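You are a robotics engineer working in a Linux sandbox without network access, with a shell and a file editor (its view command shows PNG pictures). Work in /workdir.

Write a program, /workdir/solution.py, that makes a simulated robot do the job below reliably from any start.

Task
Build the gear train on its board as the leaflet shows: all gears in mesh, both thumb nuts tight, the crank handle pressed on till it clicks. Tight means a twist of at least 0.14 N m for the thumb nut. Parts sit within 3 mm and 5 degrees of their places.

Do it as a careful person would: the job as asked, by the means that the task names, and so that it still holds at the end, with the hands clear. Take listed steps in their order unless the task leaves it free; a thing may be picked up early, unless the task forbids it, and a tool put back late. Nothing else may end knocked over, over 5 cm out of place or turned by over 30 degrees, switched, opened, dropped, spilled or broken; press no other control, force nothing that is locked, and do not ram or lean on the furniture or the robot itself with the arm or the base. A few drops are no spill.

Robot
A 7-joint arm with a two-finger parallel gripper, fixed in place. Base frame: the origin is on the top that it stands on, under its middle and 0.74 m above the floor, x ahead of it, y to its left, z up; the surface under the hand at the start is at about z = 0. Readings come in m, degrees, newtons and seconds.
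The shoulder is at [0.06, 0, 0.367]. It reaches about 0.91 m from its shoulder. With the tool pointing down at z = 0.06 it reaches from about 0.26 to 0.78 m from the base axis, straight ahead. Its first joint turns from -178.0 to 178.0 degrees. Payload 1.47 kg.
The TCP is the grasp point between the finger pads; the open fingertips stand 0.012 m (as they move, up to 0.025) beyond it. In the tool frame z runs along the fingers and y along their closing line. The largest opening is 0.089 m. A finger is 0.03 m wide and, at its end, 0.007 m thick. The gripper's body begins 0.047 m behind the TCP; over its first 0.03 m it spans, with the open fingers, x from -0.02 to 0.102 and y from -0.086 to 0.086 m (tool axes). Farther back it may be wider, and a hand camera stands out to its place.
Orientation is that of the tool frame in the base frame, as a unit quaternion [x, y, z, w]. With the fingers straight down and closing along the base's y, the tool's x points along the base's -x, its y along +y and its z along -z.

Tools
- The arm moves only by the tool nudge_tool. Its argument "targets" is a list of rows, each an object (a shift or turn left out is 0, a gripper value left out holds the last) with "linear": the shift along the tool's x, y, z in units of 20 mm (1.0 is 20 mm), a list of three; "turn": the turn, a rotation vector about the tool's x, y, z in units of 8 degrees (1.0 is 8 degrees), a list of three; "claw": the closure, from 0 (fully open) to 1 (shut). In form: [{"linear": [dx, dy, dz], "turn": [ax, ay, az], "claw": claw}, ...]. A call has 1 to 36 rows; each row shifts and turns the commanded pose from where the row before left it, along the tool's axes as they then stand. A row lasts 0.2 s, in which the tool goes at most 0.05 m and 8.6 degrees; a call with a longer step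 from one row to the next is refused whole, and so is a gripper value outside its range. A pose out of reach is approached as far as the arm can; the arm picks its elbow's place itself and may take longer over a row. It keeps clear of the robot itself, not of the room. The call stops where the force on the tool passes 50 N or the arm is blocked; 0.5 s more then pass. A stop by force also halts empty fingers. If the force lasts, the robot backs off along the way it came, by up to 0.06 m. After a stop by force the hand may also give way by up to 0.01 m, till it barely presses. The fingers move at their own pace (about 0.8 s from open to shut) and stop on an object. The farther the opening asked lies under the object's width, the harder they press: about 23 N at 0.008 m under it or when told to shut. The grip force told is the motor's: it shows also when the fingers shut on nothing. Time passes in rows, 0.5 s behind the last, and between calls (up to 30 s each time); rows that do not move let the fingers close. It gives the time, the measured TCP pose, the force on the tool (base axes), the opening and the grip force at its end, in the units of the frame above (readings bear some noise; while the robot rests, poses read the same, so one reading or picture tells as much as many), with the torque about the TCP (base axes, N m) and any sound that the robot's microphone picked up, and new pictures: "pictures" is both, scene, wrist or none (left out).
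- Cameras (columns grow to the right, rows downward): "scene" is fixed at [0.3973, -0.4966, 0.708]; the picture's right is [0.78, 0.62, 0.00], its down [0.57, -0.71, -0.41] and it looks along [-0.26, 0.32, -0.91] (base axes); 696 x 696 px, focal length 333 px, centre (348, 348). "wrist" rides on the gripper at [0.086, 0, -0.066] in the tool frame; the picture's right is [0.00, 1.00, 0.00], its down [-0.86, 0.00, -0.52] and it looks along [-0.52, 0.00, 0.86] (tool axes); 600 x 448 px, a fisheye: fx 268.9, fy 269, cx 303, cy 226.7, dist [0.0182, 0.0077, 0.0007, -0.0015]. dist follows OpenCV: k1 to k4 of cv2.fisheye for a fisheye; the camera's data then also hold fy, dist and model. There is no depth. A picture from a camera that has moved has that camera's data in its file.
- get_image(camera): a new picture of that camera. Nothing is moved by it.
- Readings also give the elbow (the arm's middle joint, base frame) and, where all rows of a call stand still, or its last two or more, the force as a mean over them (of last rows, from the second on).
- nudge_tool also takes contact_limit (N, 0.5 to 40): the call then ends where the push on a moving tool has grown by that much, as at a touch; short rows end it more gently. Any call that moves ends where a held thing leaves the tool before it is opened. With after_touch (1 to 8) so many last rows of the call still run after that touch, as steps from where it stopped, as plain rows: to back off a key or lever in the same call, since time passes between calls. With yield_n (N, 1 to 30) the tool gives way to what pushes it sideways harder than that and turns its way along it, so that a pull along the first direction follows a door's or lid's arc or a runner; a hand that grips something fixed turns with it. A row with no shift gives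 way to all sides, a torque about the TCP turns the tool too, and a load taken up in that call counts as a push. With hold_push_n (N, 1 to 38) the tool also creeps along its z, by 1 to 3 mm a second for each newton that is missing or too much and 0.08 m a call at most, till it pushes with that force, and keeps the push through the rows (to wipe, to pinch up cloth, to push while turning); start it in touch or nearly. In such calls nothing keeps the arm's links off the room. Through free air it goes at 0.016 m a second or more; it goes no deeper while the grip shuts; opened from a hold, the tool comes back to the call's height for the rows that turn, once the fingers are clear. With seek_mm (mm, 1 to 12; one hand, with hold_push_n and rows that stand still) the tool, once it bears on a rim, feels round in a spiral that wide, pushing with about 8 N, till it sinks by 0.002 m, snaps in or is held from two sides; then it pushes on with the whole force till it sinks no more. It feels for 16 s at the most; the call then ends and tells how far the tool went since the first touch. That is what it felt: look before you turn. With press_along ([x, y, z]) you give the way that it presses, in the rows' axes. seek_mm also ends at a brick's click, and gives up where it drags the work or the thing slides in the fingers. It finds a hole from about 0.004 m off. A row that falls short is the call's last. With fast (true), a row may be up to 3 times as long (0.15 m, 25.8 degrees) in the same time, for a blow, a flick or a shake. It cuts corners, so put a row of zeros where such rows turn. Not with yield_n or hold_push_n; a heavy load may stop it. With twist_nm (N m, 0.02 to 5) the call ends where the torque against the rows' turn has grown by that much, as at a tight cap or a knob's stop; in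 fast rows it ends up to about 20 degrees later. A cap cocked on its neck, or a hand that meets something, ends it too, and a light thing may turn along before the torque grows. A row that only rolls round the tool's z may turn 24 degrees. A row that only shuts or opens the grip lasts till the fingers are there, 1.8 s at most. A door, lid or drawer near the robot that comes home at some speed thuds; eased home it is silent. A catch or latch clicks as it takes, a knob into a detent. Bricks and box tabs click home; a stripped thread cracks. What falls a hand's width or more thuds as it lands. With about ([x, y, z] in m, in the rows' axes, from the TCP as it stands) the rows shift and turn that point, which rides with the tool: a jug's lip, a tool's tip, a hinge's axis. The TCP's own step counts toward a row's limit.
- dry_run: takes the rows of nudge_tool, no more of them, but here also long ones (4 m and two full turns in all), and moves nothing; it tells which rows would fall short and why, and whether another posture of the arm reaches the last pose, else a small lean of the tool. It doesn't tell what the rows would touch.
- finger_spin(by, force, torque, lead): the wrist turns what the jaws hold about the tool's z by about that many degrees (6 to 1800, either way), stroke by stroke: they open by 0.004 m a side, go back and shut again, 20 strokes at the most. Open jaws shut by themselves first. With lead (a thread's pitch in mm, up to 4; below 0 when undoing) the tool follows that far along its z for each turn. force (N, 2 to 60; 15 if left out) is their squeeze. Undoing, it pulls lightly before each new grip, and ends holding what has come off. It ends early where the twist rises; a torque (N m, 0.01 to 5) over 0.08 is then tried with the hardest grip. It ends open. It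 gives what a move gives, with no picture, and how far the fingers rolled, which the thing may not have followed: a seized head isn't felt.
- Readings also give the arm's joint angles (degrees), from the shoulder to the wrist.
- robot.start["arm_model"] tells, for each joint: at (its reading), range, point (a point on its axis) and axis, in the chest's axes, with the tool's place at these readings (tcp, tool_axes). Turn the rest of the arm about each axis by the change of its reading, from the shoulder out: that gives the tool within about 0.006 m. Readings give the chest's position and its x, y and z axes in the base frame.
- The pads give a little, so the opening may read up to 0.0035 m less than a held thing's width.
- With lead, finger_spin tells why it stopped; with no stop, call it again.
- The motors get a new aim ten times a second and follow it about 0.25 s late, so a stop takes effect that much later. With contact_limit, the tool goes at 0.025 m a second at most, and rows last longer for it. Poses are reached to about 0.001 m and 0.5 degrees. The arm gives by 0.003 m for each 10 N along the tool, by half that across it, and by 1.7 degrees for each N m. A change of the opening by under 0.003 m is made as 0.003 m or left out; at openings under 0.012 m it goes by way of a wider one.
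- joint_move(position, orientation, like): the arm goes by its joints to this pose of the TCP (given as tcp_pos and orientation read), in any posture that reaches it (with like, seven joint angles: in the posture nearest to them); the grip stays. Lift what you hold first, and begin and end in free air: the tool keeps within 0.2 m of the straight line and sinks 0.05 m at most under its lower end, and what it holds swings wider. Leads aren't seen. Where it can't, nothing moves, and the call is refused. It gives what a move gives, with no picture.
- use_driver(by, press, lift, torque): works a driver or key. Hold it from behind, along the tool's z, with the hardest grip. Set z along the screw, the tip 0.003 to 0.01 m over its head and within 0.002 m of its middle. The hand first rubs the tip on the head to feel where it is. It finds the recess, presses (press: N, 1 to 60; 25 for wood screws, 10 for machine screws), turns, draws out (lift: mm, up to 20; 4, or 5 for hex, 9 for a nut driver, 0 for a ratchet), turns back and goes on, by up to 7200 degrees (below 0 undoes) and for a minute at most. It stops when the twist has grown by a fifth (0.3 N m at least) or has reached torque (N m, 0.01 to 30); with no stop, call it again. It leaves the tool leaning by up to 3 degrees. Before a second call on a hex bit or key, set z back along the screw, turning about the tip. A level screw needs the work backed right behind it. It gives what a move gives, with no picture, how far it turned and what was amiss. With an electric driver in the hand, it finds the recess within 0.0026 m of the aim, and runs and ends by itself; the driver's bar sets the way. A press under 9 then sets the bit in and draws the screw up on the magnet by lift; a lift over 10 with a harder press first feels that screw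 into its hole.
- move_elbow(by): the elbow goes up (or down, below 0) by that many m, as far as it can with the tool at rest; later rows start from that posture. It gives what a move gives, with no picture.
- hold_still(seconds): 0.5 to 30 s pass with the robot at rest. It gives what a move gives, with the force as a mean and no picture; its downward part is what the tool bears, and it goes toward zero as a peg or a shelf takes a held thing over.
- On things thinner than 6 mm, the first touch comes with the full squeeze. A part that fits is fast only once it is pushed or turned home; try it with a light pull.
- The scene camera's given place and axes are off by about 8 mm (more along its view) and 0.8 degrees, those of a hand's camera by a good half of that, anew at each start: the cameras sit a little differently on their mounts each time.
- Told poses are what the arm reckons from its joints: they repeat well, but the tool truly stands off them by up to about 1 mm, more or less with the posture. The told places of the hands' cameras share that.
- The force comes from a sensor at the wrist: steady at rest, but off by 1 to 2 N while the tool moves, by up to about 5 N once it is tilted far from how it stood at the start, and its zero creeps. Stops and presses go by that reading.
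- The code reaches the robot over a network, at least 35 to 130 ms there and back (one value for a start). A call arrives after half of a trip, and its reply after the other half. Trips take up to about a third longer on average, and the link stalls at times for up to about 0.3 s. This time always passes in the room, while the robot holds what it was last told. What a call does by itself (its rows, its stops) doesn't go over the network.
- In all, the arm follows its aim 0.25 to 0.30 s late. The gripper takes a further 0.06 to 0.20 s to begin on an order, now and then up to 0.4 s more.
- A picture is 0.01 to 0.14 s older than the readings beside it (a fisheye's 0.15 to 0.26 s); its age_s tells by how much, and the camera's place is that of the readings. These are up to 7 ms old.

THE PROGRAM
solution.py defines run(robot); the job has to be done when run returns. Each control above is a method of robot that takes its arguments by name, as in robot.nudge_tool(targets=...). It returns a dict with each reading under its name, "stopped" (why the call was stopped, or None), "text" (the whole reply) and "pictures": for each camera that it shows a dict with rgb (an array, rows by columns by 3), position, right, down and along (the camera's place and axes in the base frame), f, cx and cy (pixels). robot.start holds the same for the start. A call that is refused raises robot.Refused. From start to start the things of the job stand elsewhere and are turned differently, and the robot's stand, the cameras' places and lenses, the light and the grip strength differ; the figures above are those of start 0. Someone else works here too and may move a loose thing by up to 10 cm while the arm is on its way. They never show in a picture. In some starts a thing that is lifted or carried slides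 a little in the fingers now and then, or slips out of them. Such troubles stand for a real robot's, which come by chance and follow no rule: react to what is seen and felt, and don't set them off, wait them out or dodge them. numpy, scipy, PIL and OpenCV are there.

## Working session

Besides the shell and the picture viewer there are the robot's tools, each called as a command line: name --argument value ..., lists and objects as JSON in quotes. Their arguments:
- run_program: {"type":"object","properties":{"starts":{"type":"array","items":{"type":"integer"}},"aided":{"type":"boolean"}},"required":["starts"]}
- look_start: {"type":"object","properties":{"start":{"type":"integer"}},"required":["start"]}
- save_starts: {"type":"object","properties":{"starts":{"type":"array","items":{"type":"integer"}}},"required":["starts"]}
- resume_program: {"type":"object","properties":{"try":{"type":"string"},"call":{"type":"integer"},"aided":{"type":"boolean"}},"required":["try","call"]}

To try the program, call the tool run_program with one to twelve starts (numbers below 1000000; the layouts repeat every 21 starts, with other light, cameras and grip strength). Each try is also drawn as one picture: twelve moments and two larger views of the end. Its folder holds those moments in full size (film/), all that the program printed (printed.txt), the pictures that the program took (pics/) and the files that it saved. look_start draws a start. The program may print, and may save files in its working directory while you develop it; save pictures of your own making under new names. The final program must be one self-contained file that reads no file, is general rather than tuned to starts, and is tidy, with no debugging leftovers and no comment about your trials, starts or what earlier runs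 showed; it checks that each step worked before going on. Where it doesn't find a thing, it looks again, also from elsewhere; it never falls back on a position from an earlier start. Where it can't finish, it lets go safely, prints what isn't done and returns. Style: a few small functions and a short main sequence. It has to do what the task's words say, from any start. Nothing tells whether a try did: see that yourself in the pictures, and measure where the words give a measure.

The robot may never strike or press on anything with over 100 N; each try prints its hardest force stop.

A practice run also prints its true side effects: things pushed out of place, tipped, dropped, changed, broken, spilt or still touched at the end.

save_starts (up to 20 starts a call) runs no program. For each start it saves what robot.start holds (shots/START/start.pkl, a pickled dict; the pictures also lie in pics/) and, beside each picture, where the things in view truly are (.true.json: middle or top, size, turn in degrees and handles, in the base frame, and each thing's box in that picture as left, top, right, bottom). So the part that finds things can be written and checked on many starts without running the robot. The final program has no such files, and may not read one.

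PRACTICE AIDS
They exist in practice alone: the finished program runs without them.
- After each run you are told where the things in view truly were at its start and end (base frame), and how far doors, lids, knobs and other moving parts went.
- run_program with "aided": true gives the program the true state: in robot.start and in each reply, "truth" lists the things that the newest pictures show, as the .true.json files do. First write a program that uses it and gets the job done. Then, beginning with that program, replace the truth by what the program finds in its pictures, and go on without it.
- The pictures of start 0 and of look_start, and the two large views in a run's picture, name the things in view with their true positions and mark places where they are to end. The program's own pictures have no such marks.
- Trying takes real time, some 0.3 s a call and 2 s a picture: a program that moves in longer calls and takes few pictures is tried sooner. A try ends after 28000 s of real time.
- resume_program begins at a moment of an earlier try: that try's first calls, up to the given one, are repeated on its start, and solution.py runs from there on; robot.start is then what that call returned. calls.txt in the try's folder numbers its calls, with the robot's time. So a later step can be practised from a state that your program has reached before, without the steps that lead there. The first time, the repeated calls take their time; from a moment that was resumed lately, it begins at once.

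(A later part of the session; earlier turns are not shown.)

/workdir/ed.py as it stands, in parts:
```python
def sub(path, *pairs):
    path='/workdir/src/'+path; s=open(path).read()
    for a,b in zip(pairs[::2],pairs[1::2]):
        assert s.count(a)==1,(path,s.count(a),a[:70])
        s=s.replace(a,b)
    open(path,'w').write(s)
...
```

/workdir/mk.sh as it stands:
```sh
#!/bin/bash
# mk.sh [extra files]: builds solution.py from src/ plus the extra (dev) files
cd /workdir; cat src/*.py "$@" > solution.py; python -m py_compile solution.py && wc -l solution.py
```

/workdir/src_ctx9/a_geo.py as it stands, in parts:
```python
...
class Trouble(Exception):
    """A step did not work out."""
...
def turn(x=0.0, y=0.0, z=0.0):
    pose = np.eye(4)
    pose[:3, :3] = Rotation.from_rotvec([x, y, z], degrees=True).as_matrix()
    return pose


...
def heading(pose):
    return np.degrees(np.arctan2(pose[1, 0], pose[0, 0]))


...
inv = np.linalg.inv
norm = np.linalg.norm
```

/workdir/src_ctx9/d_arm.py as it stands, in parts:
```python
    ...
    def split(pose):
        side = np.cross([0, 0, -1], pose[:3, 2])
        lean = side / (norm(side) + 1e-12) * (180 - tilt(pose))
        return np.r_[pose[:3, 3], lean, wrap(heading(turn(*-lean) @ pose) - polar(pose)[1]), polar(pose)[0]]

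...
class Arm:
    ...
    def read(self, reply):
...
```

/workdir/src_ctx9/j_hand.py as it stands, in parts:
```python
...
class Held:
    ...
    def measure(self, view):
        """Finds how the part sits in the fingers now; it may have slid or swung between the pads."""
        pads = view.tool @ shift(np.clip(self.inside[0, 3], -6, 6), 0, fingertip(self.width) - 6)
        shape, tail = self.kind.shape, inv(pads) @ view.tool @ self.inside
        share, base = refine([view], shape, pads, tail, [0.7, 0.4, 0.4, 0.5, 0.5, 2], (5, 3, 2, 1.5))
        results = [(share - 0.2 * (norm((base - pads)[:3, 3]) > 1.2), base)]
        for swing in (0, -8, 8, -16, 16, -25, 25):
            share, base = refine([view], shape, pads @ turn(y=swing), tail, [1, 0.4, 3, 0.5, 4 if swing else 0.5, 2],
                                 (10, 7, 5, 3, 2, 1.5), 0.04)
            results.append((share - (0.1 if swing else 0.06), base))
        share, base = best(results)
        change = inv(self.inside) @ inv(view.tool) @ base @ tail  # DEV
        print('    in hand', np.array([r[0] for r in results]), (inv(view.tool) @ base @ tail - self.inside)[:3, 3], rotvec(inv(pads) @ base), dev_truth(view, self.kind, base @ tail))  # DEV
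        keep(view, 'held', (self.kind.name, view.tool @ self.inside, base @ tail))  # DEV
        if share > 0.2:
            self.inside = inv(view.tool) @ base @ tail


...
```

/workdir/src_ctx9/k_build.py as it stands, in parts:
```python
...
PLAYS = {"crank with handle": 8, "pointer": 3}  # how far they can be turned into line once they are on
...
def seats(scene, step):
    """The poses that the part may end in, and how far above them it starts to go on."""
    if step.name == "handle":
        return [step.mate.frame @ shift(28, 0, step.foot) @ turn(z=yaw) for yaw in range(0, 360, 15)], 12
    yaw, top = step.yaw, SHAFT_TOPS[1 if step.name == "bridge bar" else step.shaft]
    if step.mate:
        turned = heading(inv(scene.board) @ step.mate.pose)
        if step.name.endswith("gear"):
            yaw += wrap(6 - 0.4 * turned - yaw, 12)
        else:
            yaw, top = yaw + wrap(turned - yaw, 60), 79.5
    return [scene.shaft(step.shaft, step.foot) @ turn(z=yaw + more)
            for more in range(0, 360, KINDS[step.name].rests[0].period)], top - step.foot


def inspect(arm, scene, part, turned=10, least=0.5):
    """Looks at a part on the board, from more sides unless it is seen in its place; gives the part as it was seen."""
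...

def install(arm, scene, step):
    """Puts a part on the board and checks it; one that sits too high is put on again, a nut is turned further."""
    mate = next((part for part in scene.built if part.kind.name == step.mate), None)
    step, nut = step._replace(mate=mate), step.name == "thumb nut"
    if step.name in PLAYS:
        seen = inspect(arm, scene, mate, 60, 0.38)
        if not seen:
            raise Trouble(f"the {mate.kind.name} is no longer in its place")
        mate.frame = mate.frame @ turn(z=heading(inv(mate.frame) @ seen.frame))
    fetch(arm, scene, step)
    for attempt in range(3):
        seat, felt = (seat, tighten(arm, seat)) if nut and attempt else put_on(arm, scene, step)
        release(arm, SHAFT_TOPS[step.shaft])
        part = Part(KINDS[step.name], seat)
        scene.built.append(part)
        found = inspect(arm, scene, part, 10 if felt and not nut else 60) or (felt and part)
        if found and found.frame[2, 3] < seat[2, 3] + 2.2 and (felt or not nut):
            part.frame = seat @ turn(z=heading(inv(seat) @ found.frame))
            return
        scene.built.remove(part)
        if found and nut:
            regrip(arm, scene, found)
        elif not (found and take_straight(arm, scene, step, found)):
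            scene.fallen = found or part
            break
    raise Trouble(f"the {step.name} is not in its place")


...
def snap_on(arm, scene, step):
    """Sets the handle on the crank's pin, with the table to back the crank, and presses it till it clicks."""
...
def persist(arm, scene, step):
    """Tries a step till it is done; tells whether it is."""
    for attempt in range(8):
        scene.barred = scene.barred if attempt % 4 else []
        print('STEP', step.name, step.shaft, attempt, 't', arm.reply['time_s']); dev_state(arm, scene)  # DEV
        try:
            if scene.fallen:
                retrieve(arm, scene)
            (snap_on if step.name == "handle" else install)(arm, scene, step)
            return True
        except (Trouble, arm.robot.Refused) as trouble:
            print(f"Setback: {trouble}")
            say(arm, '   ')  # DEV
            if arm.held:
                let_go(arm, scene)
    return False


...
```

```bash
cd /workdir; cat src/c_cam.py; cat ov.py; python ov.py 040_start112 81 87 83 89
```

```text
# ---------------------------------------------------------------- pictures

CAMERA = np.array([86.0, 0.0, -66.0])


def fingertip(opening):
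    """How far the fingertips stand beyond the TCP."""
    return np.sqrt(55.0 ** 2 - (opening / 2 - 8.9) ** 2) - 30.0


def hand_boxes(opening):
    """Boxes (low corner, high corner) round the fingers and the gripper's body, in the tool frame."""
    half, tip = opening / 2, fingertip(opening)
    finger = [((-15.5, half, tip - 22), (15.5, half + 7.5, tip)),
              ((-15.5, half, tip - 42), (15.5, half + 13, tip - 17)),
              ((-17, half + 3, tip - 58), (17, half + 30, tip - 40)),
              ((-17, 8, -65), (17, half + 42, tip - 50))]
    other = [((a[0], -b[1], a[2]), (b[0], -a[1], b[2])) for a, b in finger]
    return np.array(finger + other + [((-26, -45, -75), (26, 45, -47)), ((-38, -60, -150), (38, 60, -75))])


class View:
    """A picture with the pose of its camera; mount corrects the told pose."""

    def __init__(self, picture, mount=np.zeros(6), tool=None, opening=0.0):
        self.lens, self.tool, self.opening = picture, tool, opening
        self.rgb = cv2.GaussianBlur(picture["rgb"].astype(np.float32), (0, 0), 0.7)
        self.told = shift(*np.multiply(picture["position"], 1000))
        axes = np.column_stack([picture[k] for k in ("right", "down", "along")])
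        self.told[:3, :3] = Rotation.from_matrix(axes).as_matrix()
        self.pose = self.told @ motion(mount)

    def project(self, points, pose=None):
        lens = self.lens
        x, y, z = np.moveaxis(apply(inv(self.pose if pose is None else pose), points), -1, 0)
        if lens.get("model") == "fisheye":
            r = np.hypot(x, y) + 1e-9
            t = np.arctan2(r, z)
            scale = t * np.polyval([*lens["dist"][::-1], 1], np.minimum(t, 1.5) ** 2) / r
        else:
            scale = 1 / np.maximum(z, 1e-3)
        return np.stack([lens["cx"] + lens["f"] * x * scale,
                         lens["cy"] + lens.get("fy", lens["f"]) * y * scale], -1)

    def sample(self, pixels):
        return cv2.remap(self.rgb, pixels.astype(np.float32), None, cv2.INTER_LINEAR)

    def shows(self, points, margin=0.5):
        """Which points lie in the picture and are not behind the hand."""
        uv = self.project(points)
        size = np.array(self.rgb.shape[1::-1])
        seen = ((uv > 4) & (uv < size - 5)).all(-1)
        if self.tool is None:
            return seen
        seen &= norm(uv - [self.lens["cx"], self.lens["cy"]], axis=-1) < 285
        eye = apply(inv(self.tool), self.pose[:3, 3])
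        ray = apply(inv(self.tool), points) - eye + 1e-9
        for low, high in hand_boxes(self.opening):
            a, b = (low - margin - eye) / ray, (high + margin - eye) / ray
            enter, leave = np.minimum(a, b).max(-1), np.maximum(a, b).min(-1)
            seen &= (enter > leave) | (enter > 1) | (leave < 0)
        return seen

    def match(self, points, tangents, reach):
        """The nearest strong colour edge across each model edge: pixel, normal and weight."""
        uv = self.project(points)
        normal = (self.project(points + 0.1 * tangents) - uv)[:, ::-1] * [-1, 1]
        normal /= norm(normal, axis=1)[:, None] + 1e-12
        offsets = np.arange(-reach - 1, reach + 1.01, 0.25)
        colours = self.sample(uv[:, None] + offsets[:, None] * normal[:, None])
        slope = norm(colours[:, 4:] - colours[:, :-4], axis=-1) / np.sqrt(colours.mean((1, 2)) + 10)[:, None]
        before, peak, after, offsets = slope[:, :-2], slope[:, 1:-1], slope[:, 2:], offsets[3:-3]
        score = peak * ((peak >= before) & (peak > after)) * np.exp(-0.7 * (offsets / reach) ** 2)
        best = np.arange(len(uv)), score.argmax(1)
        a, b, c = before[best], peak[best], after[best]
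        found = offsets[best[1]] + np.clip(0.125 * (a - c) / (a - 2 * b + c - 1e-9), -0.2, 0.2)
        return uv + found[:, None] * normal, normal, np.clip(b - 0.35, 0, 1) * (score[best] > 0)


def fit(model, spread, reaches):
    """Fits model edges to the pictures.

    model(x) lists (view, camera pose, thing's pose, edges function); x has the prior 0 +- spread.
    Returns x and the share of the edges that was found."""
    spread = np.asarray(spread, float)
    x = np.zeros(len(spread))
    for reach in reaches:
        found = []
        for view, camera, thing, edges in model(x):
            placed = view.pose @ inv(camera) @ thing
            points, tangents = edges(apply(inv(thing), camera[:3, 3]))
            seen = view.shows(apply(placed, points))
            points = np.vstack([points[seen], points[:1]])
            tangents = np.vstack([tangents[seen], tangents[:1]])
            found.append((points, *view.match(apply(placed, points), tangents @ placed[:3, :3].T, reach)))

        def misses(y):
            return np.concatenate([((view.project(apply(thing, points), camera) - uv) * normal).sum(1)
                                   for (view, camera, thing, _), (points, uv, normal, _) in zip(model(y), found)])

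        strength, miss = np.concatenate([f[3] for f in found]), misses(x)
        slopes = np.column_stack([(misses(x + 0.01 * d) - miss) / 0.01 for d in np.diag(spread)])
        step = np.zeros(len(x))
        for _ in range(8):
            weight = strength / (1 + ((miss + slopes @ step) / (0.25 * reach)) ** 2)
            step = -np.linalg.solve(slopes.T * weight @ slopes + np.eye(len(x)),
                                    slopes.T @ (weight * miss) + x / np.maximum(spread, 1e-9))
        x = x + step * spread
    return x, np.mean((np.abs(miss + slopes @ step) < 0.7) & (strength > 0.2))


def board_edges(eye):
    return MARKS[:, :3], MARKS[:, 3:6]


# ov.py run n1 n2 ... : overlays of kept pictures
exec(open('/workdir/dev.py').read())
def kept(run,n):
    p=glob.glob(f'/workdir/runs/{run}/x_{int(n):03d}_*.png')[0]
    v=loadview(p); d=json.load(open(p[:-3]+'json')); v.pose=np.array(d['pose']); v.name=os.path.basename(p)[2:-4]
    w=d.get('what'); v.what=w and [KINDS[w[0]]]+[np.array(x) for x in w[1:]]
    return v
if __name__=='__main__':
    ims=[]
    for n in sys.argv[2:]:
        v=kept(sys.argv[1],n)
        if not v.what: ims.append(Image.fromarray(v.lens['rgb']).resize((400,300))); continue
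        sh=v.what[0].shape; c=v.project(apply(v.what[1],sh.middle))
        half=int(max(40,1.25*np.abs(v.project(apply(v.what[1],sh.rims[:,:3]))-c).max())); sc=max(1,round(180/half))
        ims.append(overlay(v,[],c,half,sc,v.name).resize((360,360)))
        for p in v.what[1:]: ims.append(overlay(v,[(sh,p)],c,half,sc,v.name).resize((360,360)))
    tile(ims,'/workdir/v/a.png',int(os.environ.get('C',3)))
```

View /workdir/v/a.png

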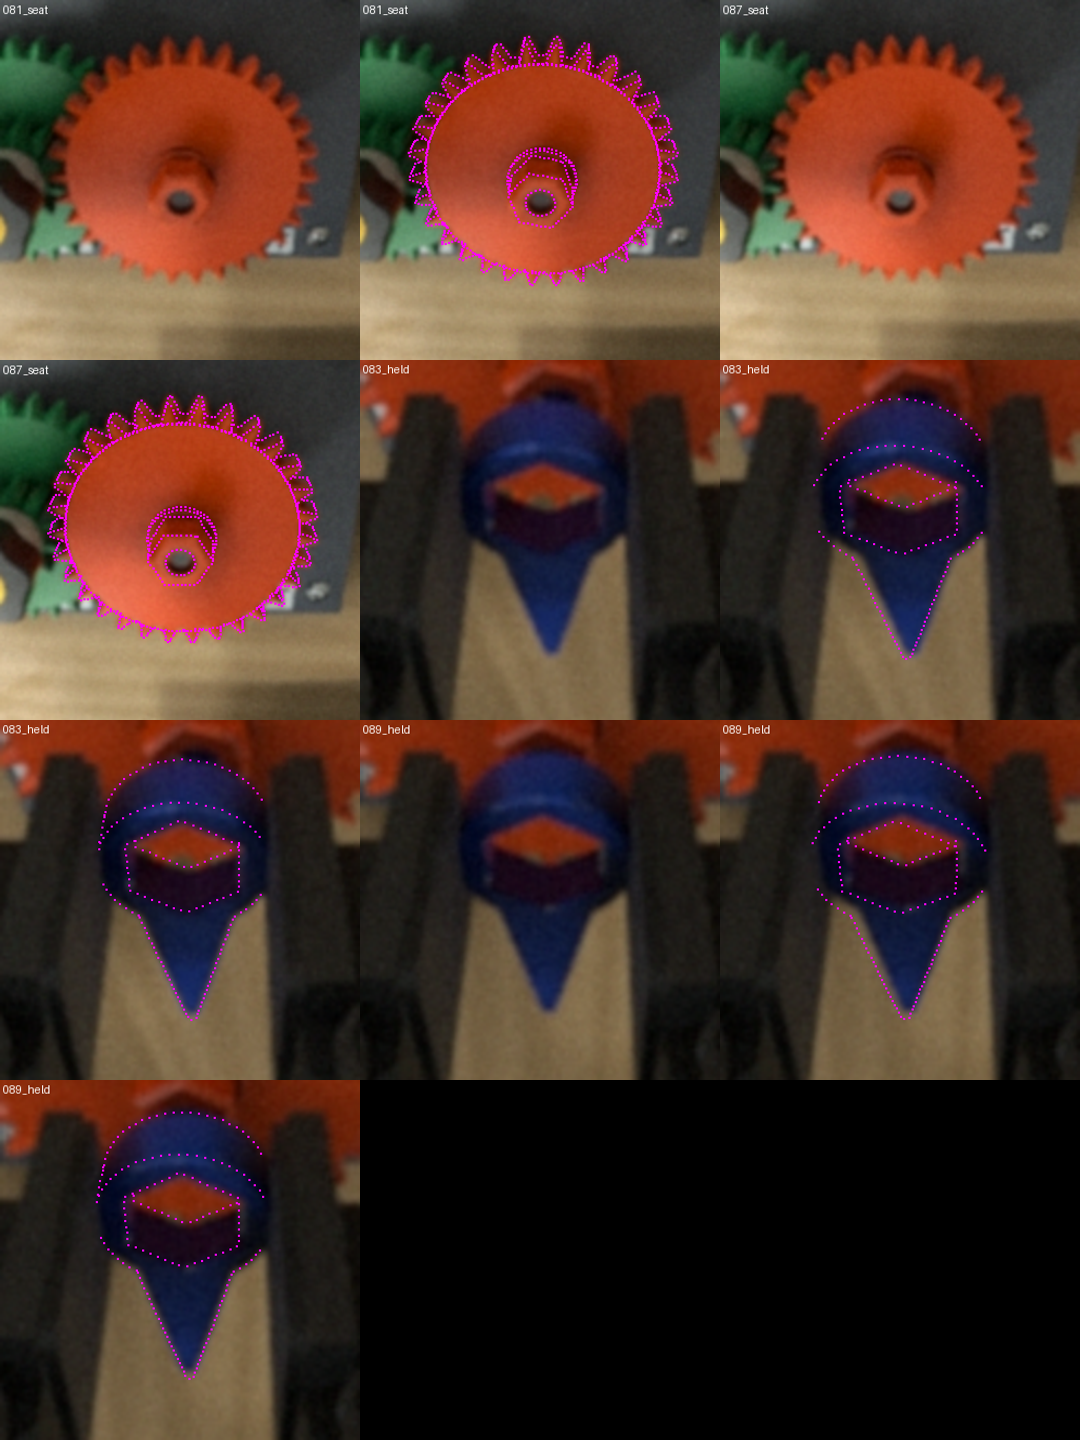

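```bash
cd /workdir; cat > st2.py <<'EOF'
import sys,glob,re,collections,numpy as np
rows=[]
for f in sorted(sum([glob.glob('/workdir/runs/%s_*/log.txt'%r) for r in sys.argv[1:]],[])):
    step=None;first=True;L=open(f).read().split('\n')
    for i,l in enumerate(L):
        if l.startswith('STEP'): step=l.split(' t ')[0][5:-2]
        if 'gripped' in l: first=True
        if 'in hand' in l and first:
            first=False
            a=[np.array(x.split(),float) for x in re.findall(r'\[([^\]]*)\]',l)]
            if a[0].argmax()>0 and np.linalg.norm(a[1])>1.2:
                nxt=next((m for m in L[i:] if 'lowered' in m or 'Setback' in m),'')
                print(f.split('/')[-2],step,'%.2f/%.2f'%(a[0][0],a[0].max()),a[1].round(1),'swing %.0f'%a[2][1],a[3] if len(a)>3 else '',re.sub(r' t \d.*','',nxt).strip())
EOF
python st2.py 034 040 | cut -c1-170
```

```text
034_start100 pointer 4 0.70/0.71 [-3.1 -0.1  2.6] swing -4  lowered to 71.5, left 5.7
034_start101 output gear 4 0.40/0.54 [1.3 0.2 0.5] swing 1  lowered to 68.0, left -0.1
034_start103 short spacer 2 0.56/0.58 [-0.1 -0.8  0.9] swing 0  lowered to 68.0, left 0.3
034_start103 bridge bar 2 0.58/0.76 [ 0.2 -0.8  1.2] swing -0  lowered to 81.0, left -0.2
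034_start103 thumb nut 1 0.77/0.92 [ 0.2 -0.9  1.1] swing 0  lowered to 86.5, left 0.4
034_start103 crank with handle 0 0.42/0.59 [-0.2 -0.6  1.5] swing 0  lowered to 71.5, left 5.1
034_start104 bridge bar 2 0.65/0.79 [0.8 0.6 0.8] swing -0  lowered to 81.0, left 6.0
034_start106 long spacer 4 0.49/0.52 [ 1.1 -0.5  0.1] swing 1  lowered to 68.0, left 0.5
034_start106 thumb nut 3 0.62/0.75 [ 0.  -0.5 -1.6] swing 0  lowered to 86.5, left 0.4
034_start106 crank with handle 0 0.34/0.48 [0.5 0.7 1. ] swing -0  lowered to 71.5, left -0.2
034_start110 green gear 3 0.35/0.50 [ 0.4 -0.5  1.8] swing 1  lowered to 81.0, left -0.4
034_start111 short spacer 2 0.44/0.57 [ 0.3  0.5 -1.6] swing 2  lowered to 68.0, left -0.1
034_start111 short spacer 2 0.37/0.51 [ 0.1  0.7 -1.4] swing 2  lowered to 68.0, left 0.6
034_start111 short spacer 2 0.44/0.60 [ 0.   0.5 -1.3] swing 2  lowered to 68.0, left -0.4
040_start109 red gear 2 0.27/0.46 [0.9 0.3 1.4] swing -3  lowered to 68.0, left -0.5
040_start109 green gear 3 0.33/0.44 [ 3.6  0.3 -0.7] swing 12  lowered to 81.0, left -0.6
040_start109 short spacer 2 0.47/0.67 [1.1 0.3 1. ] swing 3  lowered to 68.0, left -0.5
040_start109 pointer 4 0.62/0.64 [-1.5  0.3  1.2] swing -4  lowered to 71.5, left 0.1
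040_start111 red gear 2 0.21/0.48 [ 6.8  0.4 -3.3] swing 24  lowered to 68.0, left -0.4
040_start111 medium spacer 1 0.40/0.58 [-0.4  0.8 -0.8] swing 2  lowered to 81.0, left 0.3
040_start111 bridge bar 2 0.63/0.76 [2.  0.6 0.5] swing 0  lowered to 81.0, left 6.0
040_start112 handle None 0.67/0.70 [-0.4  0.1  1.9] swing 2  lowered to 13.8, left 0.3
040_start112 pointer 4 0.63/0.64 [-2.5  0.5  2.5] swing -2  lowered to 71.5, left 5.7
040_start112 pointer 4 0.61/0.66 [-2.4  0.4  3.2] swing -3  lowered to 71.5, left 4.8
040_start113 blue gear 1 0.33/0.49 [-0.1  0.2  2.9] swing 0  lowered to 81.0, left 0.8
040_start113 green gear 3 0.26/0.41 [ 7.4  0.5 -1.5] swing 23  lowered to 81.0, left -0.1
040_start113 bridge bar 2 0.57/0.72 [0.9 0.6 0.6] swing -1  lowered to 81.0, left 1.0
040_start115 output gear 4 0.36/0.50 [ 0.7 -0.6  0.8] swing 0  lowered to 68.0, left -1.1
040_start116 blue gear 1 0.35/0.48 [1.2 0.4 1. ] swing 1  lowered to 81.0, left 0.8
040_start116 green gear 3 0.36/0.49 [1.1 0.2 0.6] swing 1  lowered to 81.0, left 0.2
040_start117 thumb nut 3 0.71/0.82 [-0.8 -0.  -1.5] swing 0  lowered to 86.5, left 0.6
040_start117 crank with handle 0 0.49/0.50 [ 2.2  0.  -3.1] swing -1  lowered to 71.5, left 9.5
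040_start118 crank with handle 0 0.49/0.64 [-1.3  0.6 -0.3] swing 0  lowered to 71.5, left 5.4
040_start119 red gear 2 0.26/0.42 [ 6.   0.5 -0.1] swing 20  lowered to 68.0, left -0.0
040_start119 pointer 4 0.66/0.67 [-2.9 -0.6  3.1] swing -3  lowered to 71.5, left 4.8
```

```bash
cd /workdir; python - <<'EOF'
from ed import *
sub('j_hand.py',"results = [(share - 0.2 * (norm((base - pads)[:3, 3]) > 1.2), base)]","results = [(share + (0.06 if norm((base - pads)[:3, 3]) < 1.2 else -0.2), base)]")
sub('k_build.py','def install(arm, scene, step):','def install(arm, scene, step, doubtful):',
'''    step, nut = step._replace(mate=mate), step.name == "thumb nut"
    if step.name in PLAYS:
        seen = inspect(arm, scene, mate, 60, 0.38)
        if not seen:
            raise Trouble(f"the {mate.kind.name} is no longer in its place")
        mate.frame = mate.frame @ turn(z=heading(inv(mate.frame) @ seen.frame))
''','''    if step.name in PLAYS:  # the pinion has turned with the other gears, the output gear hardly
        mate = inspect(arm, scene, mate, 60 if doubtful or step.mate == "pinion" else 10, 0.38)
        if not mate:
            raise Trouble(f"the {step.mate} is no longer in its place")
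    step, nut = step._replace(mate=mate), step.name == "thumb nut"
''',
'''            (snap_on if step.name == "handle" else install)(arm, scene, step)
''','''            if step.name == "handle":
                snap_on(arm, scene, step)
            else:
                install(arm, scene, step, doubtful=attempt % 2 == 1)
''')
EOF
./g.sh 040_start117 'STEP medium spacer 1 0' 'STEP short spacer' | grep -v "grasp cost" | cut -c1-200 | head -14;  grep -A12 "STEP pointer" runs/040_start1{09,11,13,14,15,16,17,18,19}/log.txt | grep "inspected output" | sed 's/.*yaw//' | tr '\n' ' '; grep -h -B30 "STEP medium spacer 1 0" runs/040_start1{09,11,13,14,15,16,17,18,19}/log.txt | grep "inspected output" | sed 's/.*yaw//' | tr '\n' ' '
```

```text
STEP medium spacer 1 0 t 605.4
 located medium spacer 1 0.69 0.94 [79.29 -380.89 10.] 13.065492665276167 x_057_near
 gripped t 623.5 p [60.6 -384.3 31.8] F [0.2, 0.2, 0.2] w 20.0 27.2 q [-94, 35, -9, 128, 53, 48, 19] 
 lowered to -0.3, left 1.1 t 636.3 p [106.6 -434.6 31.] F [-0.1, 0.0, 3.1] w 20.0 28.0 q [-90, 66, 10, 144, 8, -85, -6] | 
 located medium spacer 0 0.64 0.78 [106.41 -456.69 11.37] 0.0 x_058_near
 gripped t 653.5 p [106.1 -456.1 33.5] F [0.6, 0.0, 0.5] w 19.5 27.3 q [-67, 35, -14, 128, 26, 20, -14] 
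 in hand [0.63 0.57 0.61 0.59 0.61 0.58 0.5 0.37] [0.01 0.14 -0.02] [-0.09 0.24 -0.03]  x_059_held
 lowered to 81.0, left -0.4 t 665.9 p [259.5 -146.8 114.1] F [0.2, -0.3, 0.6] w 19.5 27.3 q [-26, -11, -14, 174, -6, 17, 27] | 
 lowered to 47.0, left -0.2 t 669.3 p [259.7 -147.2 80.3] F [0.5, -0.4, 0.6] w 19.5 27.3 q [-19, 1, -15, 173, 10, 6, 16] | 
 lowered to 43.0, left -0.1 t 670.7 p [259.8 -147.2 76.4] F [0.0, -0.3, 0.8] w 19.5 27.7 q [-20, 2, -13, 172, 15, 5, 12] | 
 inspected medium spacer 0.77 [0.05 0.05 -1.13] yaw 120.0  x_060_seat
STEP short spacer 2 0 t 679.1
 60.6   59.5   59.7   0.2   -0.0   120.2   -0.1   119.2   59.6   60.6   59.6   59.6   0.3   0.1   120.4   -0.1   119.3   59.8  
```

```bash
cd /workdir; ./mk.sh devlog.py
```

```text
1791 solution.py
```

run_program --starts '[120,121,122,123,124,125,126,127,128,129,131,133]'

```text
start 120: the program ran to its end; ended at 1480 s after 741 calls; force stops 0; side effects: none; picture: runs/041_start120/film.png
truly, at the start (base frame, m): drive pinion middle [0.489, 0.214, 0.029], turned 179.0 degrees; double gear middle [0.34, 0.334, 0.011], turned 50.0 degrees; double gear middle [0.262, 0.187, 0.011], turned -29.0 degrees; double gear middle [0.142, 0.332, 0.011], turned -23.0 degrees; output gear middle [0.399, -0.054, 0.012], turned 71.0 degrees; short spacer middle [0.546, -0.373, 0.006], turned 169.0 degrees; short spacer middle [0.278, -0.46, 0.006], turned 145.0 degrees; medium spacer middle [0.424, -0.134, 0.012], turned 99.0 degrees; medium spacer middle [0.181, -0.309, 0.012], turned 9.0 degrees; long spacer middle [0.317, -0.489, 0.017], turned 178.0 degrees; bridge bar middle [0.375, -0.339, 0.005], turned 96.0 degrees; hand crank middle [0.083, -0.159, 0.011], turned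 -75.0 degrees; output pointer middle [0.204, -0.414, 0.005], turned 158.0 degrees; thumb nut middle [0.243, -0.319, 0.007], turned 149.0 degrees; thumb nut middle [0.475, -0.365, 0.007], turned -70.0 degrees; crank handle middle [0.358, -0.172, 0.009], turned 159.0 degrees
truly, at the end (base frame, m): drive pinion middle [0.26, 0.006, 0.05], turned 164.0 degrees; double gear middle [0.26, -0.047, 0.032], turned -31.0 degrees; double gear middle [0.26, -0.1, 0.043], turned -178.0 degrees; double gear middle [0.26, -0.153, 0.055], turned -134.0 degrees; output gear middle [0.26, -0.205, 0.067], turned 31.0 degrees; medium spacer middle [0.26, -0.047, 0.055], turned 160.0 degrees; bridge bar middle [0.26, -0.1, 0.071], turned 90.0 degrees; hand crank middle [0.269, 0.014, 0.081], turned 44.0 degrees; output pointer middle [0.261, -0.217, 0.073], turned -89.0 degrees; thumb nut middle [0.26, -0.047, 0.084], turned -141.0 degrees; thumb nut middle [0.26, -0.153, 0.084], turned -22.0 degrees; crank handle middle [0.282, 0.026, 0.091], turned -86.0 degrees; gear train leaflet middle [0.579, -0.1, 0.133], turned -90.0 degrees
built 15 |

start 121: the program ran to its end; ended at 1365 s after 740 calls; force stops 0; side effects: none; picture: runs/041_start121/film.png
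truly, at the start (base frame, m): drive pinion middle [0.345, -0.371, 0.029], turned -53.0 degrees; double gear middle [0.465, 0.29, 0.011], turned -71.0 degrees; double gear middle [0.311, 0.182, 0.011], turned 160.0 degrees; double gear middle [0.275, 0.308, 0.011], turned -68.0 degrees; output gear middle [0.387, 0.019, 0.012], turned 28.0 degrees; short spacer middle [0.382, -0.501, 0.006], turned -27.0 degrees; short spacer middle [0.201, -0.564, 0.006], turned -103.0 degrees; medium spacer middle [0.328, -0.456, 0.012], turned -107.0 degrees; medium spacer middle [0.26, -0.601, 0.012], turned -25.0 degrees; long spacer middle [0.273, -0.437, 0.017], turned 139.0 degrees; bridge bar middle [0.396, -0.168, 0.005], turned 39.0 degrees; hand crank middle [0.257, -0.377, 0.011], turned 92.0 degrees; output pointer middle [0.203, -0.507, 0.005], turned 71.0 degrees; thumb nut middle [0.15, -0.193, 0.007], turned 180.0 degrees; thumb nut middle [0.529, -0.426, 0.007], turned 103.0 degrees; crank handle middle [0.153, -0.447, 0.009], turned -130.0 degrees
truly, at the end (base frame, m): drive pinion middle [0.26, -0.045, 0.05], turned -32.0 degrees; double gear middle [0.26, -0.097, 0.032], turned -167.0 degrees; double gear middle [0.26, -0.15, 0.043], turned 6.0 degrees; double gear middle [0.26, -0.203, 0.055], turned 166.0 degrees; output gear middle [0.26, -0.255, 0.067], turned -30.0 degrees; medium spacer middle [0.26, -0.097, 0.055], turned 35.0 degrees; bridge bar middle [0.26, -0.15, 0.071], turned -90.0 degrees; hand crank middle [0.26, -0.033, 0.079], turned 88.0 degrees; output pointer middle [0.26, -0.267, 0.073], turned -90.0 degrees; thumb nut middle [0.26, -0.097, 0.084], turned -142.0 degrees; thumb nut middle [0.26, -0.203, 0.084], turned 156.0 degrees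; crank handle middle [0.261, -0.015, 0.09], turned 152.0 degrees; gear train leaflet middle [0.579, -0.15, 0.133], turned -90.0 degrees
built 15 | Setback: the blue gear is no longer where it was

start 122: the program ran to its end; ended at 1360 s after 700 calls; force stops 0; side effects: none; picture: runs/041_start122/film.png
truly, at the start (base frame, m): drive pinion middle [0.386, -0.12, 0.029], turned -164.0 degrees; double gear middle [0.387, 0.335, 0.011], turned -19.0 degrees; double gear middle [0.118, -0.168, 0.011], turned -84.0 degrees; double gear middle [0.187, 0.192, 0.011], turned 159.0 degrees; output gear middle [0.382, 0.108, 0.012], turned 35.0 degrees; short spacer middle [0.341, -0.524, 0.006], turned 54.0 degrees; short spacer middle [0.174, -0.382, 0.006], turned -97.0 degrees; medium spacer middle [0.301, -0.37, 0.012], turned 13.0 degrees; medium spacer middle [0.462, -0.564, 0.012], turned 31.0 degrees; long spacer middle [0.347, -0.409, 0.017], turned 2.0 degrees; bridge bar middle [0.4, -0.312, 0.005], turned 150.0 degrees; hand crank middle [0.394, -0.208, 0.011], turned 3.0 degrees; output pointer middle [0.344, -0.652, 0.005], turned 157.0 degrees; thumb nut middle [0.291, -0.532, 0.007], turned 47.0 degrees; thumb nut middle [0.293, -0.458, 0.007], turned -9.0 degrees; crank handle middle [0.11, -0.347, 0.009], turned 137.0 degrees
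truly, at the end (base frame, m): drive pinion middle [0.26, -0.045, 0.05], turned -149.0 degrees; double gear middle [0.26, -0.097, 0.032], turned -108.0 degrees; double gear middle [0.26, -0.15, 0.043], turned -113.0 degrees; double gear middle [0.26, -0.203, 0.055], turned 45.0 degrees; output gear middle [0.26, -0.255, 0.067], turned -30.0 degrees; medium spacer middle [0.26, -0.097, 0.055], turned 75.0 degrees; bridge bar middle [0.26, -0.15, 0.071], turned 90.0 degrees; hand crank middle [0.26, -0.032, 0.079], turned 91.0 degrees; output pointer middle [0.26, -0.267, 0.073], turned -90.0 degrees; thumb nut middle [0.26, -0.203, 0.084], turned 99.0 degrees; thumb nut middle [0.26, -0.097, 0.084], turned 37.0 degrees; crank handle middle [0.259, -0.015, 0.09], turned 179.0 degrees; gear train leaflet middle [0.58, -0.134, 0.133], turned -90.0 degrees
built 15 |

start 123: the program ran to its end; ended at 1581 s after 858 calls; force stops 0; side effects: none; picture: runs/041_start123/film.png
truly, at the start (base frame, m): drive pinion middle [0.573, -0.055, 0.029], turned 100.0 degrees; double gear middle [0.085, 0.4, 0.011], turned -19.0 degrees; double gear middle [0.19, 0.142, 0.011], turned -9.0 degrees; double gear middle [0.27, 0.272, 0.011], turned 118.0 degrees; output gear middle [0.469, 0.045, 0.012], turned -27.0 degrees; short spacer middle [0.712, -0.252, 0.006], turned 4.0 degrees; short spacer middle [0.422, -0.261, 0.006], turned -59.0 degrees; medium spacer middle [0.592, -0.194, 0.012], turned 179.0 degrees; medium spacer middle [0.352, -0.305, 0.012], turned 98.0 degrees; long spacer middle [0.615, -0.263, 0.017], turned -176.0 degrees; bridge bar middle [0.318, -0.078, 0.005], turned -35.0 degrees; hand crank middle [0.732, -0.185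, 0.011], turned -90.0 degrees; output pointer middle [0.762, -0.334, 0.005], turned -81.0 degrees; thumb nut middle [0.64, -0.317, 0.007], turned -179.0 degrees; thumb nut middle [0.656, -0.425, 0.007], turned 172.0 degrees; crank handle middle [0.371, -0.158, 0.009], turned -120.0 degrees
truly, at the end (base frame, m): drive pinion middle [0.321, 0.046, 0.05], turned 135.0 degrees; double gear middle [0.358, 0.009, 0.032], turned -123.0 degrees; double gear middle [0.396, -0.028, 0.043], turned -68.0 degrees; double gear middle [0.433, -0.065, 0.055], turned 30.0 degrees; output gear middle [0.47, -0.103, 0.067], turned -45.0 degrees; medium spacer middle [0.358, 0.009, 0.055], turned -167.0 degrees; bridge bar middle [0.396, -0.028, 0.071], turned -45.0 degrees; hand crank middle [0.313, 0.055, 0.079], turned 135.0 degrees; output pointer middle [0.478, -0.111, 0.073], turned -45.0 degrees; thumb nut middle [0.433, -0.066, 0.084], turned -99.0 degrees; thumb nut middle [0.359, 0.009, 0.084], turned -157.0 degrees; crank handle middle [0.3, 0.067, 0.09], turned -147.0 degrees; gear train leaflet middle [0.601, 0.173, 0.133], turned -48.0 degrees
built 15 | Setback: the output gear has slid in the fingers | Setback: the output gear is not in the fingers | Setback: something is in the way of the bridge bar | Setback: something is in the way of the bridge bar | Setback: the thumb nut is no longer where it was | Setback: the pointer is not in its place

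start 124: the program ran to its end; ended at 1400 s after 710 calls; force stops 0; side effects: none; picture: runs/041_start124/film.png
truly, at the start (base frame, m): drive pinion middle [0.367, -0.183, 0.029], turned -150.0 degrees; double gear middle [0.451, 0.145, 0.011], turned 178.0 degrees; double gear middle [0.2, 0.022, 0.011], turned -26.0 degrees; double gear middle [0.235, 0.216, 0.011], turned -37.0 degrees; output gear middle [0.333, 0.048, 0.012], turned -169.0 degrees; short spacer middle [0.38, -0.467, 0.006], turned -30.0 degrees; short spacer middle [0.319, -0.373, 0.006], turned 47.0 degrees; medium spacer middle [0.37, -0.311, 0.012], turned 107.0 degrees; medium spacer middle [0.319, -0.692, 0.012], turned -86.0 degrees; long spacer middle [0.202, -0.772, 0.017], turned -128.0 degrees; bridge bar middle [0.283, -0.493, 0.005], turned -117.0 degrees; hand crank middle [0.397, -0.615, 0.011], turned 24.0 degrees; output pointer middle [0.106, -0.677, 0.005], turned 163.0 degrees; thumb nut middle [0.207, -0.517, 0.007], turned -115.0 degrees; thumb nut middle [0.126, -0.457, 0.007], turned -164.0 degrees; crank handle middle [0.165, -0.569, 0.009], turned -111.0 degrees
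truly, at the end (base frame, m): drive pinion middle [0.21, -0.145, 0.05], turned -90.0 degrees; double gear middle [0.21, -0.197, 0.032], turned 72.0 degrees; double gear middle [0.21, -0.25, 0.043], turned -113.0 degrees; double gear middle [0.21, -0.303, 0.055], turned -135.0 degrees; output gear middle [0.21, -0.355, 0.067], turned 90.0 degrees; bridge bar middle [0.21, -0.25, 0.071], turned -90.0 degrees; hand crank middle [0.21, -0.132, 0.079], turned 90.0 degrees; output pointer middle [0.21, -0.367, 0.073], turned -90.0 degrees; thumb nut middle [0.21, -0.303, 0.084], turned -142.0 degrees; thumb nut middle [0.21, -0.197, 0.084], turned -80.0 degrees; crank handle middle [0.21, -0.115, 0.09], turned -167.0 degrees; gear train leaflet middle [0.513, -0.214, 0.133], turned -92.0 degrees
built 15 | Setback: the pointer is not in the fingers

start 125: the program ran to its end; ended at 1355 s after 702 calls; force stops 0; side effects: none; picture: runs/041_start125/film.png
truly, at the start (base frame, m): drive pinion middle [0.47, 0.096, 0.029], turned 14.0 degrees; double gear middle [0.18, 0.513, 0.011], turned 109.0 degrees; double gear middle [0.02, 0.285, 0.011], turned 4.0 degrees; double gear middle [0.017, 0.508, 0.011], turned 136.0 degrees; output gear middle [0.151, 0.331, 0.012], turned -52.0 degrees; short spacer middle [0.499, -0.071, 0.006], turned -82.0 degrees; short spacer middle [0.226, -0.034, 0.006], turned -39.0 degrees; medium spacer middle [0.412, -0.172, 0.012], turned 158.0 degrees; medium spacer middle [0.391, -0.212, 0.012], turned -144.0 degrees; long spacer middle [0.422, -0.049, 0.017], turned -171.0 degrees; bridge bar middle [0.305, 0.255, 0.005], turned 98.0 degrees; hand crank middle [0.646, 0.026, 0.011], turned 171.0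 degrees; output pointer middle [0.625, -0.172, 0.005], turned 14.0 degrees; thumb nut middle [0.582, -0.022, 0.007], turned 17.0 degrees; thumb nut middle [0.447, -0.003, 0.007], turned 65.0 degrees; crank handle middle [0.361, -0.133, 0.009], turned 104.0 degrees
truly, at the end (base frame, m): drive pinion middle [0.18, 0.188, 0.05], turned 16.0 degrees; double gear middle [0.217, 0.15, 0.032], turned 115.0 degrees; double gear middle [0.255, 0.113, 0.043], turned -127.0 degrees; double gear middle [0.292, 0.076, 0.055], turned 90.0 degrees; output gear middle [0.329, 0.039, 0.067], turned -104.0 degrees; medium spacer middle [0.217, 0.15, 0.055], turned -67.0 degrees; bridge bar middle [0.255, 0.113, 0.071], turned -45.0 degrees; hand crank middle [0.171, 0.196, 0.079], turned 136.0 degrees; output pointer middle [0.337, 0.03, 0.073], turned -45.0 degrees; thumb nut middle [0.292, 0.076, 0.084], turned 22.0 degrees; thumb nut middle [0.217, 0.15, 0.084], turned 143.0 degrees; crank handle middle [0.159, 0.208, 0.09], turned 150.0 degrees; gear train leaflet middle [0.502, 0.312, 0.133], turned -45.0 degrees
built 15 |

start 126: the program ran to its end; ended at 1333 s after 697 calls; force stops 0; side effects: none; picture: runs/041_start126/film.png
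truly, at the start (base frame, m): drive pinion middle [0.41, 0.07, 0.029], turned -125.0 degrees; double gear middle [0.378, 0.309, 0.011], turned -39.0 degrees; double gear middle [0.175, 0.114, 0.011], turned -62.0 degrees; double gear middle [0.212, 0.346, 0.011], turned -172.0 degrees; output gear middle [0.334, 0.17, 0.012], turned 109.0 degrees; short spacer middle [0.331, -0.346, 0.006], turned -13.0 degrees; short spacer middle [0.418, -0.234, 0.006], turned 90.0 degrees; medium spacer middle [0.326, -0.411, 0.012], turned -156.0 degrees; medium spacer middle [0.36, -0.562, 0.012], turned 124.0 degrees; long spacer middle [0.39, -0.516, 0.017], turned -134.0 degrees; bridge bar middle [0.397, -0.105, 0.005], turned -54.0 degrees; hand crank middle [0.161, -0.638, 0.011], turned -139.0 degrees; output pointer middle [0.408, -0.452, 0.005], turned 87.0 degrees; thumb nut middle [0.191, -0.358, 0.007], turned -17.0 degrees; thumb nut middle [0.344, -0.466, 0.007], turned 66.0 degrees; crank handle middle [0.374, -0.374, 0.009], turned -126.0 degrees
truly, at the end (base frame, m): drive pinion middle [0.26, -0.045, 0.05], turned -150.0 degrees; double gear middle [0.26, -0.097, 0.032], turned -168.0 degrees; double gear middle [0.26, -0.15, 0.043], turned -54.0 degrees; double gear middle [0.26, -0.202, 0.055], turned 45.0 degrees; output gear middle [0.26, -0.255, 0.067], turned 30.0 degrees; medium spacer middle [0.26, -0.097, 0.055], turned 171.0 degrees; bridge bar middle [0.26, -0.15, 0.071], turned -90.0 degrees; hand crank middle [0.26, -0.032, 0.079], turned 90.0 degrees; output pointer middle [0.26, -0.267, 0.073], turned -90.0 degrees; thumb nut middle [0.26, -0.097, 0.084], turned 38.0 degrees; thumb nut middle [0.26, -0.203, 0.084], turned 99.0 degrees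; crank handle middle [0.26, -0.015, 0.09], turned 14.0 degrees; gear train leaflet middle [0.572, -0.147, 0.133], turned -89.0 degrees
built 15 |

start 127: the program ran to its end; ended at 1356 s after 722 calls; force stops 0; side effects: none; picture: runs/041_start127/film.png
truly, at the start (base frame, m): drive pinion middle [0.436, 0.17, 0.029], turned 31.0 degrees; double gear middle [0.109, 0.474, 0.011], turned -3.0 degrees; double gear middle [0.333, 0.229, 0.011], turned -59.0 degrees; double gear middle [0.036, 0.344, 0.011], turned -43.0 degrees; output gear middle [0.165, 0.299, 0.012], turned -1.0 degrees; short spacer middle [0.414, 0.121, 0.006], turned -77.0 degrees; short spacer middle [0.469, 0.108, 0.006], turned 106.0 degrees; medium spacer middle [0.526, -0.378, 0.012], turned 138.0 degrees; medium spacer middle [0.641, -0.268, 0.012], turned 176.0 degrees; long spacer middle [0.504, -0.208, 0.017], turned 7.0 degrees; bridge bar middle [0.644, -0.035, 0.005], turned -39.0 degrees; hand crank middle [0.683, -0.151, 0.011], turned -78.0 degrees; output pointer middle [0.807, -0.256, 0.005], turned 79.0 degrees; thumb nut middle [0.536, 0.043, 0.007], turned -59.0 degrees; thumb nut middle [0.58, -0.168, 0.007], turned 144.0 degrees; crank handle middle [0.563, -0.062, 0.009], turned 139.0 degrees
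truly, at the end (base frame, m): drive pinion middle [0.251, 0.117, 0.05], turned 17.0 degrees; double gear middle [0.288, 0.08, 0.032], turned -124.0 degrees; double gear middle [0.325, 0.042, 0.043], turned -68.0 degrees; double gear middle [0.362, 0.005, 0.055], turned -150.0 degrees; output gear middle [0.4, -0.032, 0.067], turned -44.0 degrees; medium spacer middle [0.288, 0.08, 0.055], turned -124.0 degrees; bridge bar middle [0.325, 0.043, 0.071], turned -45.0 degrees; hand crank middle [0.242, 0.125, 0.079], turned 136.0 degrees; output pointer middle [0.408, -0.041, 0.073], turned -44.0 degrees; thumb nut middle [0.288, 0.08, 0.084], turned -36.0 degrees; thumb nut middle [0.363, 0.005, 0.084], turned -157.0 degrees; crank handle middle [0.23, 0.137, 0.091], turned 59.0 degrees; gear train leaflet middle [0.551, 0.268, 0.133], turned -45.0 degrees
built 15 |

start 128: the program ran to its end; ended at 1361 s after 748 calls; force stops 0; side effects: none; picture: runs/041_start128/film.png
truly, at the start (base frame, m): drive pinion middle [0.373, -0.166, 0.029], turned -30.0 degrees; double gear middle [0.488, 0.08, 0.011], turned -105.0 degrees; double gear middle [0.2, -0.058, 0.011], turned -39.0 degrees; double gear middle [0.269, 0.083, 0.011], turned -21.0 degrees; output gear middle [0.338, -0.041, 0.012], turned -75.0 degrees; short spacer middle [0.281, -0.585, 0.006], turned 176.0 degrees; short spacer middle [0.233, -0.659, 0.006], turned 76.0 degrees; medium spacer middle [0.151, -0.305, 0.012], turned -170.0 degrees; medium spacer middle [0.299, -0.544, 0.012], turned -128.0 degrees; long spacer middle [0.434, -0.382, 0.017], turned -26.0 degrees; bridge bar middle [0.12, -0.491, 0.005], turned -96.0 degrees; hand crank middle [0.186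, -0.58, 0.011], turned 153.0 degrees; output pointer middle [0.435, -0.708, 0.005], turned -110.0 degrees; thumb nut middle [0.399, -0.258, 0.007], turned -34.0 degrees; thumb nut middle [0.559, -0.587, 0.007], turned 100.0 degrees; crank handle middle [0.424, -0.483, 0.009], turned 143.0 degrees
truly, at the end (base frame, m): drive pinion middle [0.26, -0.194, 0.05], turned -25.0 degrees; double gear middle [0.26, -0.247, 0.032], turned -171.0 degrees; double gear middle [0.26, -0.3, 0.043], turned -86.0 degrees; double gear middle [0.26, -0.352, 0.055], turned -74.0 degrees; output gear middle [0.26, -0.405, 0.067], turned -150.0 degrees; bridge bar middle [0.26, -0.3, 0.071], turned -90.0 degrees; hand crank middle [0.26, -0.183, 0.079], turned 92.0 degrees; output pointer middle [0.26, -0.417, 0.073], turned -90.0 degrees; thumb nut middle [0.26, -0.247, 0.084], turned -21.0 degrees; thumb nut middle [0.26, -0.353, 0.084], turned 39.0 degrees; crank handle middle [0.259, -0.166, 0.091], turned -23.0 degrees; gear train leaflet middle [0.579, -0.314, 0.133], turned -89.0 degrees
built 15 |

start 129: the program ran to its end; ended at 1406 s after 727 calls; force stops 0; side effects: none; picture: runs/041_start129/film.png
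truly, at the start (base frame, m): drive pinion middle [0.339, -0.072, 0.029], turned 83.0 degrees; double gear middle [0.398, 0.202, 0.011], turned 44.0 degrees; double gear middle [0.2, 0.056, 0.011], turned -48.0 degrees; double gear middle [0.263, 0.213, 0.011], turned 10.0 degrees; output gear middle [0.39, 0.053, 0.012], turned -93.0 degrees; short spacer middle [0.238, -0.455, 0.006], turned 3.0 degrees; short spacer middle [0.213, -0.402, 0.006], turned -77.0 degrees; medium spacer middle [0.312, -0.729, 0.012], turned 134.0 degrees; medium spacer middle [0.372, -0.497, 0.012], turned 54.0 degrees; long spacer middle [0.033, -0.233, 0.017], turned -22.0 degrees; bridge bar middle [0.345, -0.356, 0.005], turned 42.0 degrees; hand crank middle [0.313, -0.503, 0.011], turned 119.0 degrees; output pointer middle [0.052, -0.461, 0.005], turned 156.0 degrees; thumb nut middle [0.311, -0.148, 0.007], turned -131.0 degrees; thumb nut middle [0.207, -0.597, 0.007], turned -115.0 degrees; crank handle middle [0.42, -0.654, 0.009], turned -141.0 degrees
truly, at the end (base frame, m): drive pinion middle [0.21, -0.094, 0.05], turned 88.0 degrees; double gear middle [0.21, -0.147, 0.032], turned -48.0 degrees; double gear middle [0.21, -0.2, 0.043], turned -172.0 degrees; double gear middle [0.21, -0.253, 0.055], turned -75.0 degrees; output gear middle [0.21, -0.305, 0.067], turned 150.0 degrees; medium spacer middle [0.21, -0.147, 0.055], turned -90.0 degrees; bridge bar middle [0.21, -0.2, 0.071], turned 90.0 degrees; hand crank middle [0.21, -0.082, 0.079], turned 88.0 degrees; output pointer middle [0.21, -0.317, 0.073], turned -90.0 degrees; thumb nut middle [0.21, -0.147, 0.084], turned -141.0 degrees; thumb nut middle [0.21, -0.253, 0.084], turned -141.0 degrees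; crank handle middle [0.211, -0.065, 0.09], turned 50.0 degrees; gear train leaflet middle [0.521, -0.243, 0.133], turned -89.0 degrees
built 15 |

start 131: the program ran to its end; ended at 1369 s after 718 calls; force stops 0; side effects: none; picture: runs/041_start131/film.png
truly, at the start (base frame, m): drive pinion middle [0.364, -0.352, 0.029], turned -10.0 degrees; double gear middle [0.395, 0.059, 0.011], turned -169.0 degrees; double gear middle [0.381, -0.124, 0.011], turned -8.0 degrees; double gear middle [0.27, 0.157, 0.011], turned -30.0 degrees; output gear middle [0.381, -0.241, 0.012], turned -168.0 degrees; short spacer middle [0.303, -0.758, 0.006], turned -14.0 degrees; short spacer middle [0.322, -0.58, 0.006], turned 120.0 degrees; medium spacer middle [0.251, -0.761, 0.012], turned 90.0 degrees; medium spacer middle [0.342, -0.69, 0.012], turned -17.0 degrees; long spacer middle [0.424, -0.32, 0.017], turned -64.0 degrees; bridge bar middle [0.153, -0.312, 0.005], turned 75.0 degrees; hand crank middle [0.351, -0.477, 0.011], turned 86.0 degrees; output pointer middle [0.395, -0.585, 0.005], turned -28.0 degrees; thumb nut middle [0.301, -0.529, 0.007], turned 128.0 degrees; thumb nut middle [0.267, -0.655, 0.007], turned 170.0 degrees; crank handle middle [0.176, -0.558, 0.009], turned -107.0 degrees
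truly, at the end (base frame, m): drive pinion middle [0.26, -0.194, 0.05], turned 31.0 degrees; double gear middle [0.26, -0.247, 0.032], turned 132.0 degrees; double gear middle [0.26, -0.3, 0.043], turned -53.0 degrees; double gear middle [0.26, -0.352, 0.055], turned -135.0 degrees; output gear middle [0.26, -0.405, 0.067], turned 150.0 degrees; bridge bar middle [0.26, -0.3, 0.071], turned 90.0 degrees; hand crank middle [0.26, -0.182, 0.079], turned 91.0 degrees; output pointer middle [0.26, -0.417, 0.073], turned -90.0 degrees; thumb nut middle [0.26, -0.247, 0.084], turned 156.0 degrees; thumb nut middle [0.26, -0.353, 0.084], turned -141.0 degrees; crank handle middle [0.26, -0.165, 0.09], turned -48.0 degrees; gear train leaflet middle [0.578, -0.308, 0.133], turned -90.0 degrees
built 15 |

start 133: the program ran to its end; ended at 1397 s after 781 calls; force stops 0; side effects: none; picture: runs/041_start133/film.png
truly, at the start (base frame, m): drive pinion middle [0.379, 0.289, 0.029], turned 168.0 degrees; double gear middle [0.478, 0.708, 0.011], turned -32.0 degrees; double gear middle [0.173, 0.549, 0.011], turned -26.0 degrees; double gear middle [0.187, 0.71, 0.011], turned 37.0 degrees; output gear middle [0.417, 0.553, 0.012], turned -104.0 degrees; short spacer middle [0.26, -0.042, 0.006], turned 127.0 degrees; short spacer middle [0.442, 0.057, 0.006], turned 56.0 degrees; medium spacer middle [0.322, 0.067, 0.012], turned -120.0 degrees; medium spacer middle [0.373, 0.12, 0.012], turned 3.0 degrees; long spacer middle [0.429, -0.166, 0.017], turned -83.0 degrees; bridge bar middle [0.049, 0.273, 0.005], turned 22.0 degrees; hand crank middle [0.413, -0.099, 0.011], turned 109.0 degrees; output pointer middle [0.378, 0.222,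 0.005], turned 130.0 degrees; thumb nut middle [0.207, 0.038, 0.007], turned -76.0 degrees; thumb nut middle [0.264, -0.165, 0.007], turned 106.0 degrees; crank handle middle [0.419, 0.154, 0.009], turned 144.0 degrees
truly, at the end (base frame, m): drive pinion middle [0.26, 0.405, 0.05], turned -150.0 degrees; double gear middle [0.26, 0.353, 0.032], turned 12.0 degrees; double gear middle [0.26, 0.3, 0.043], turned -52.0 degrees; double gear middle [0.26, 0.247, 0.055], turned 45.0 degrees; output gear middle [0.26, 0.195, 0.067], turned -150.0 degrees; medium spacer middle [0.26, 0.353, 0.055], turned 49.0 degrees; bridge bar middle [0.26, 0.3, 0.071], turned 90.0 degrees; hand crank middle [0.26, 0.418, 0.079], turned 90.0 degrees; output pointer middle [0.26, 0.183, 0.073], turned -90.0 degrees; thumb nut middle [0.26, 0.247, 0.084], turned -23.0 degrees; thumb nut middle [0.26, 0.353, 0.084], turned -143.0 degrees; crank handle middle [0.26, 0.435, 0.09], turned 11.0 degrees; gear train leaflet middle [0.579, 0.3, 0.133], turned -90.0 degrees
built 15 | Setback: the bridge bar is not in the fingers
```

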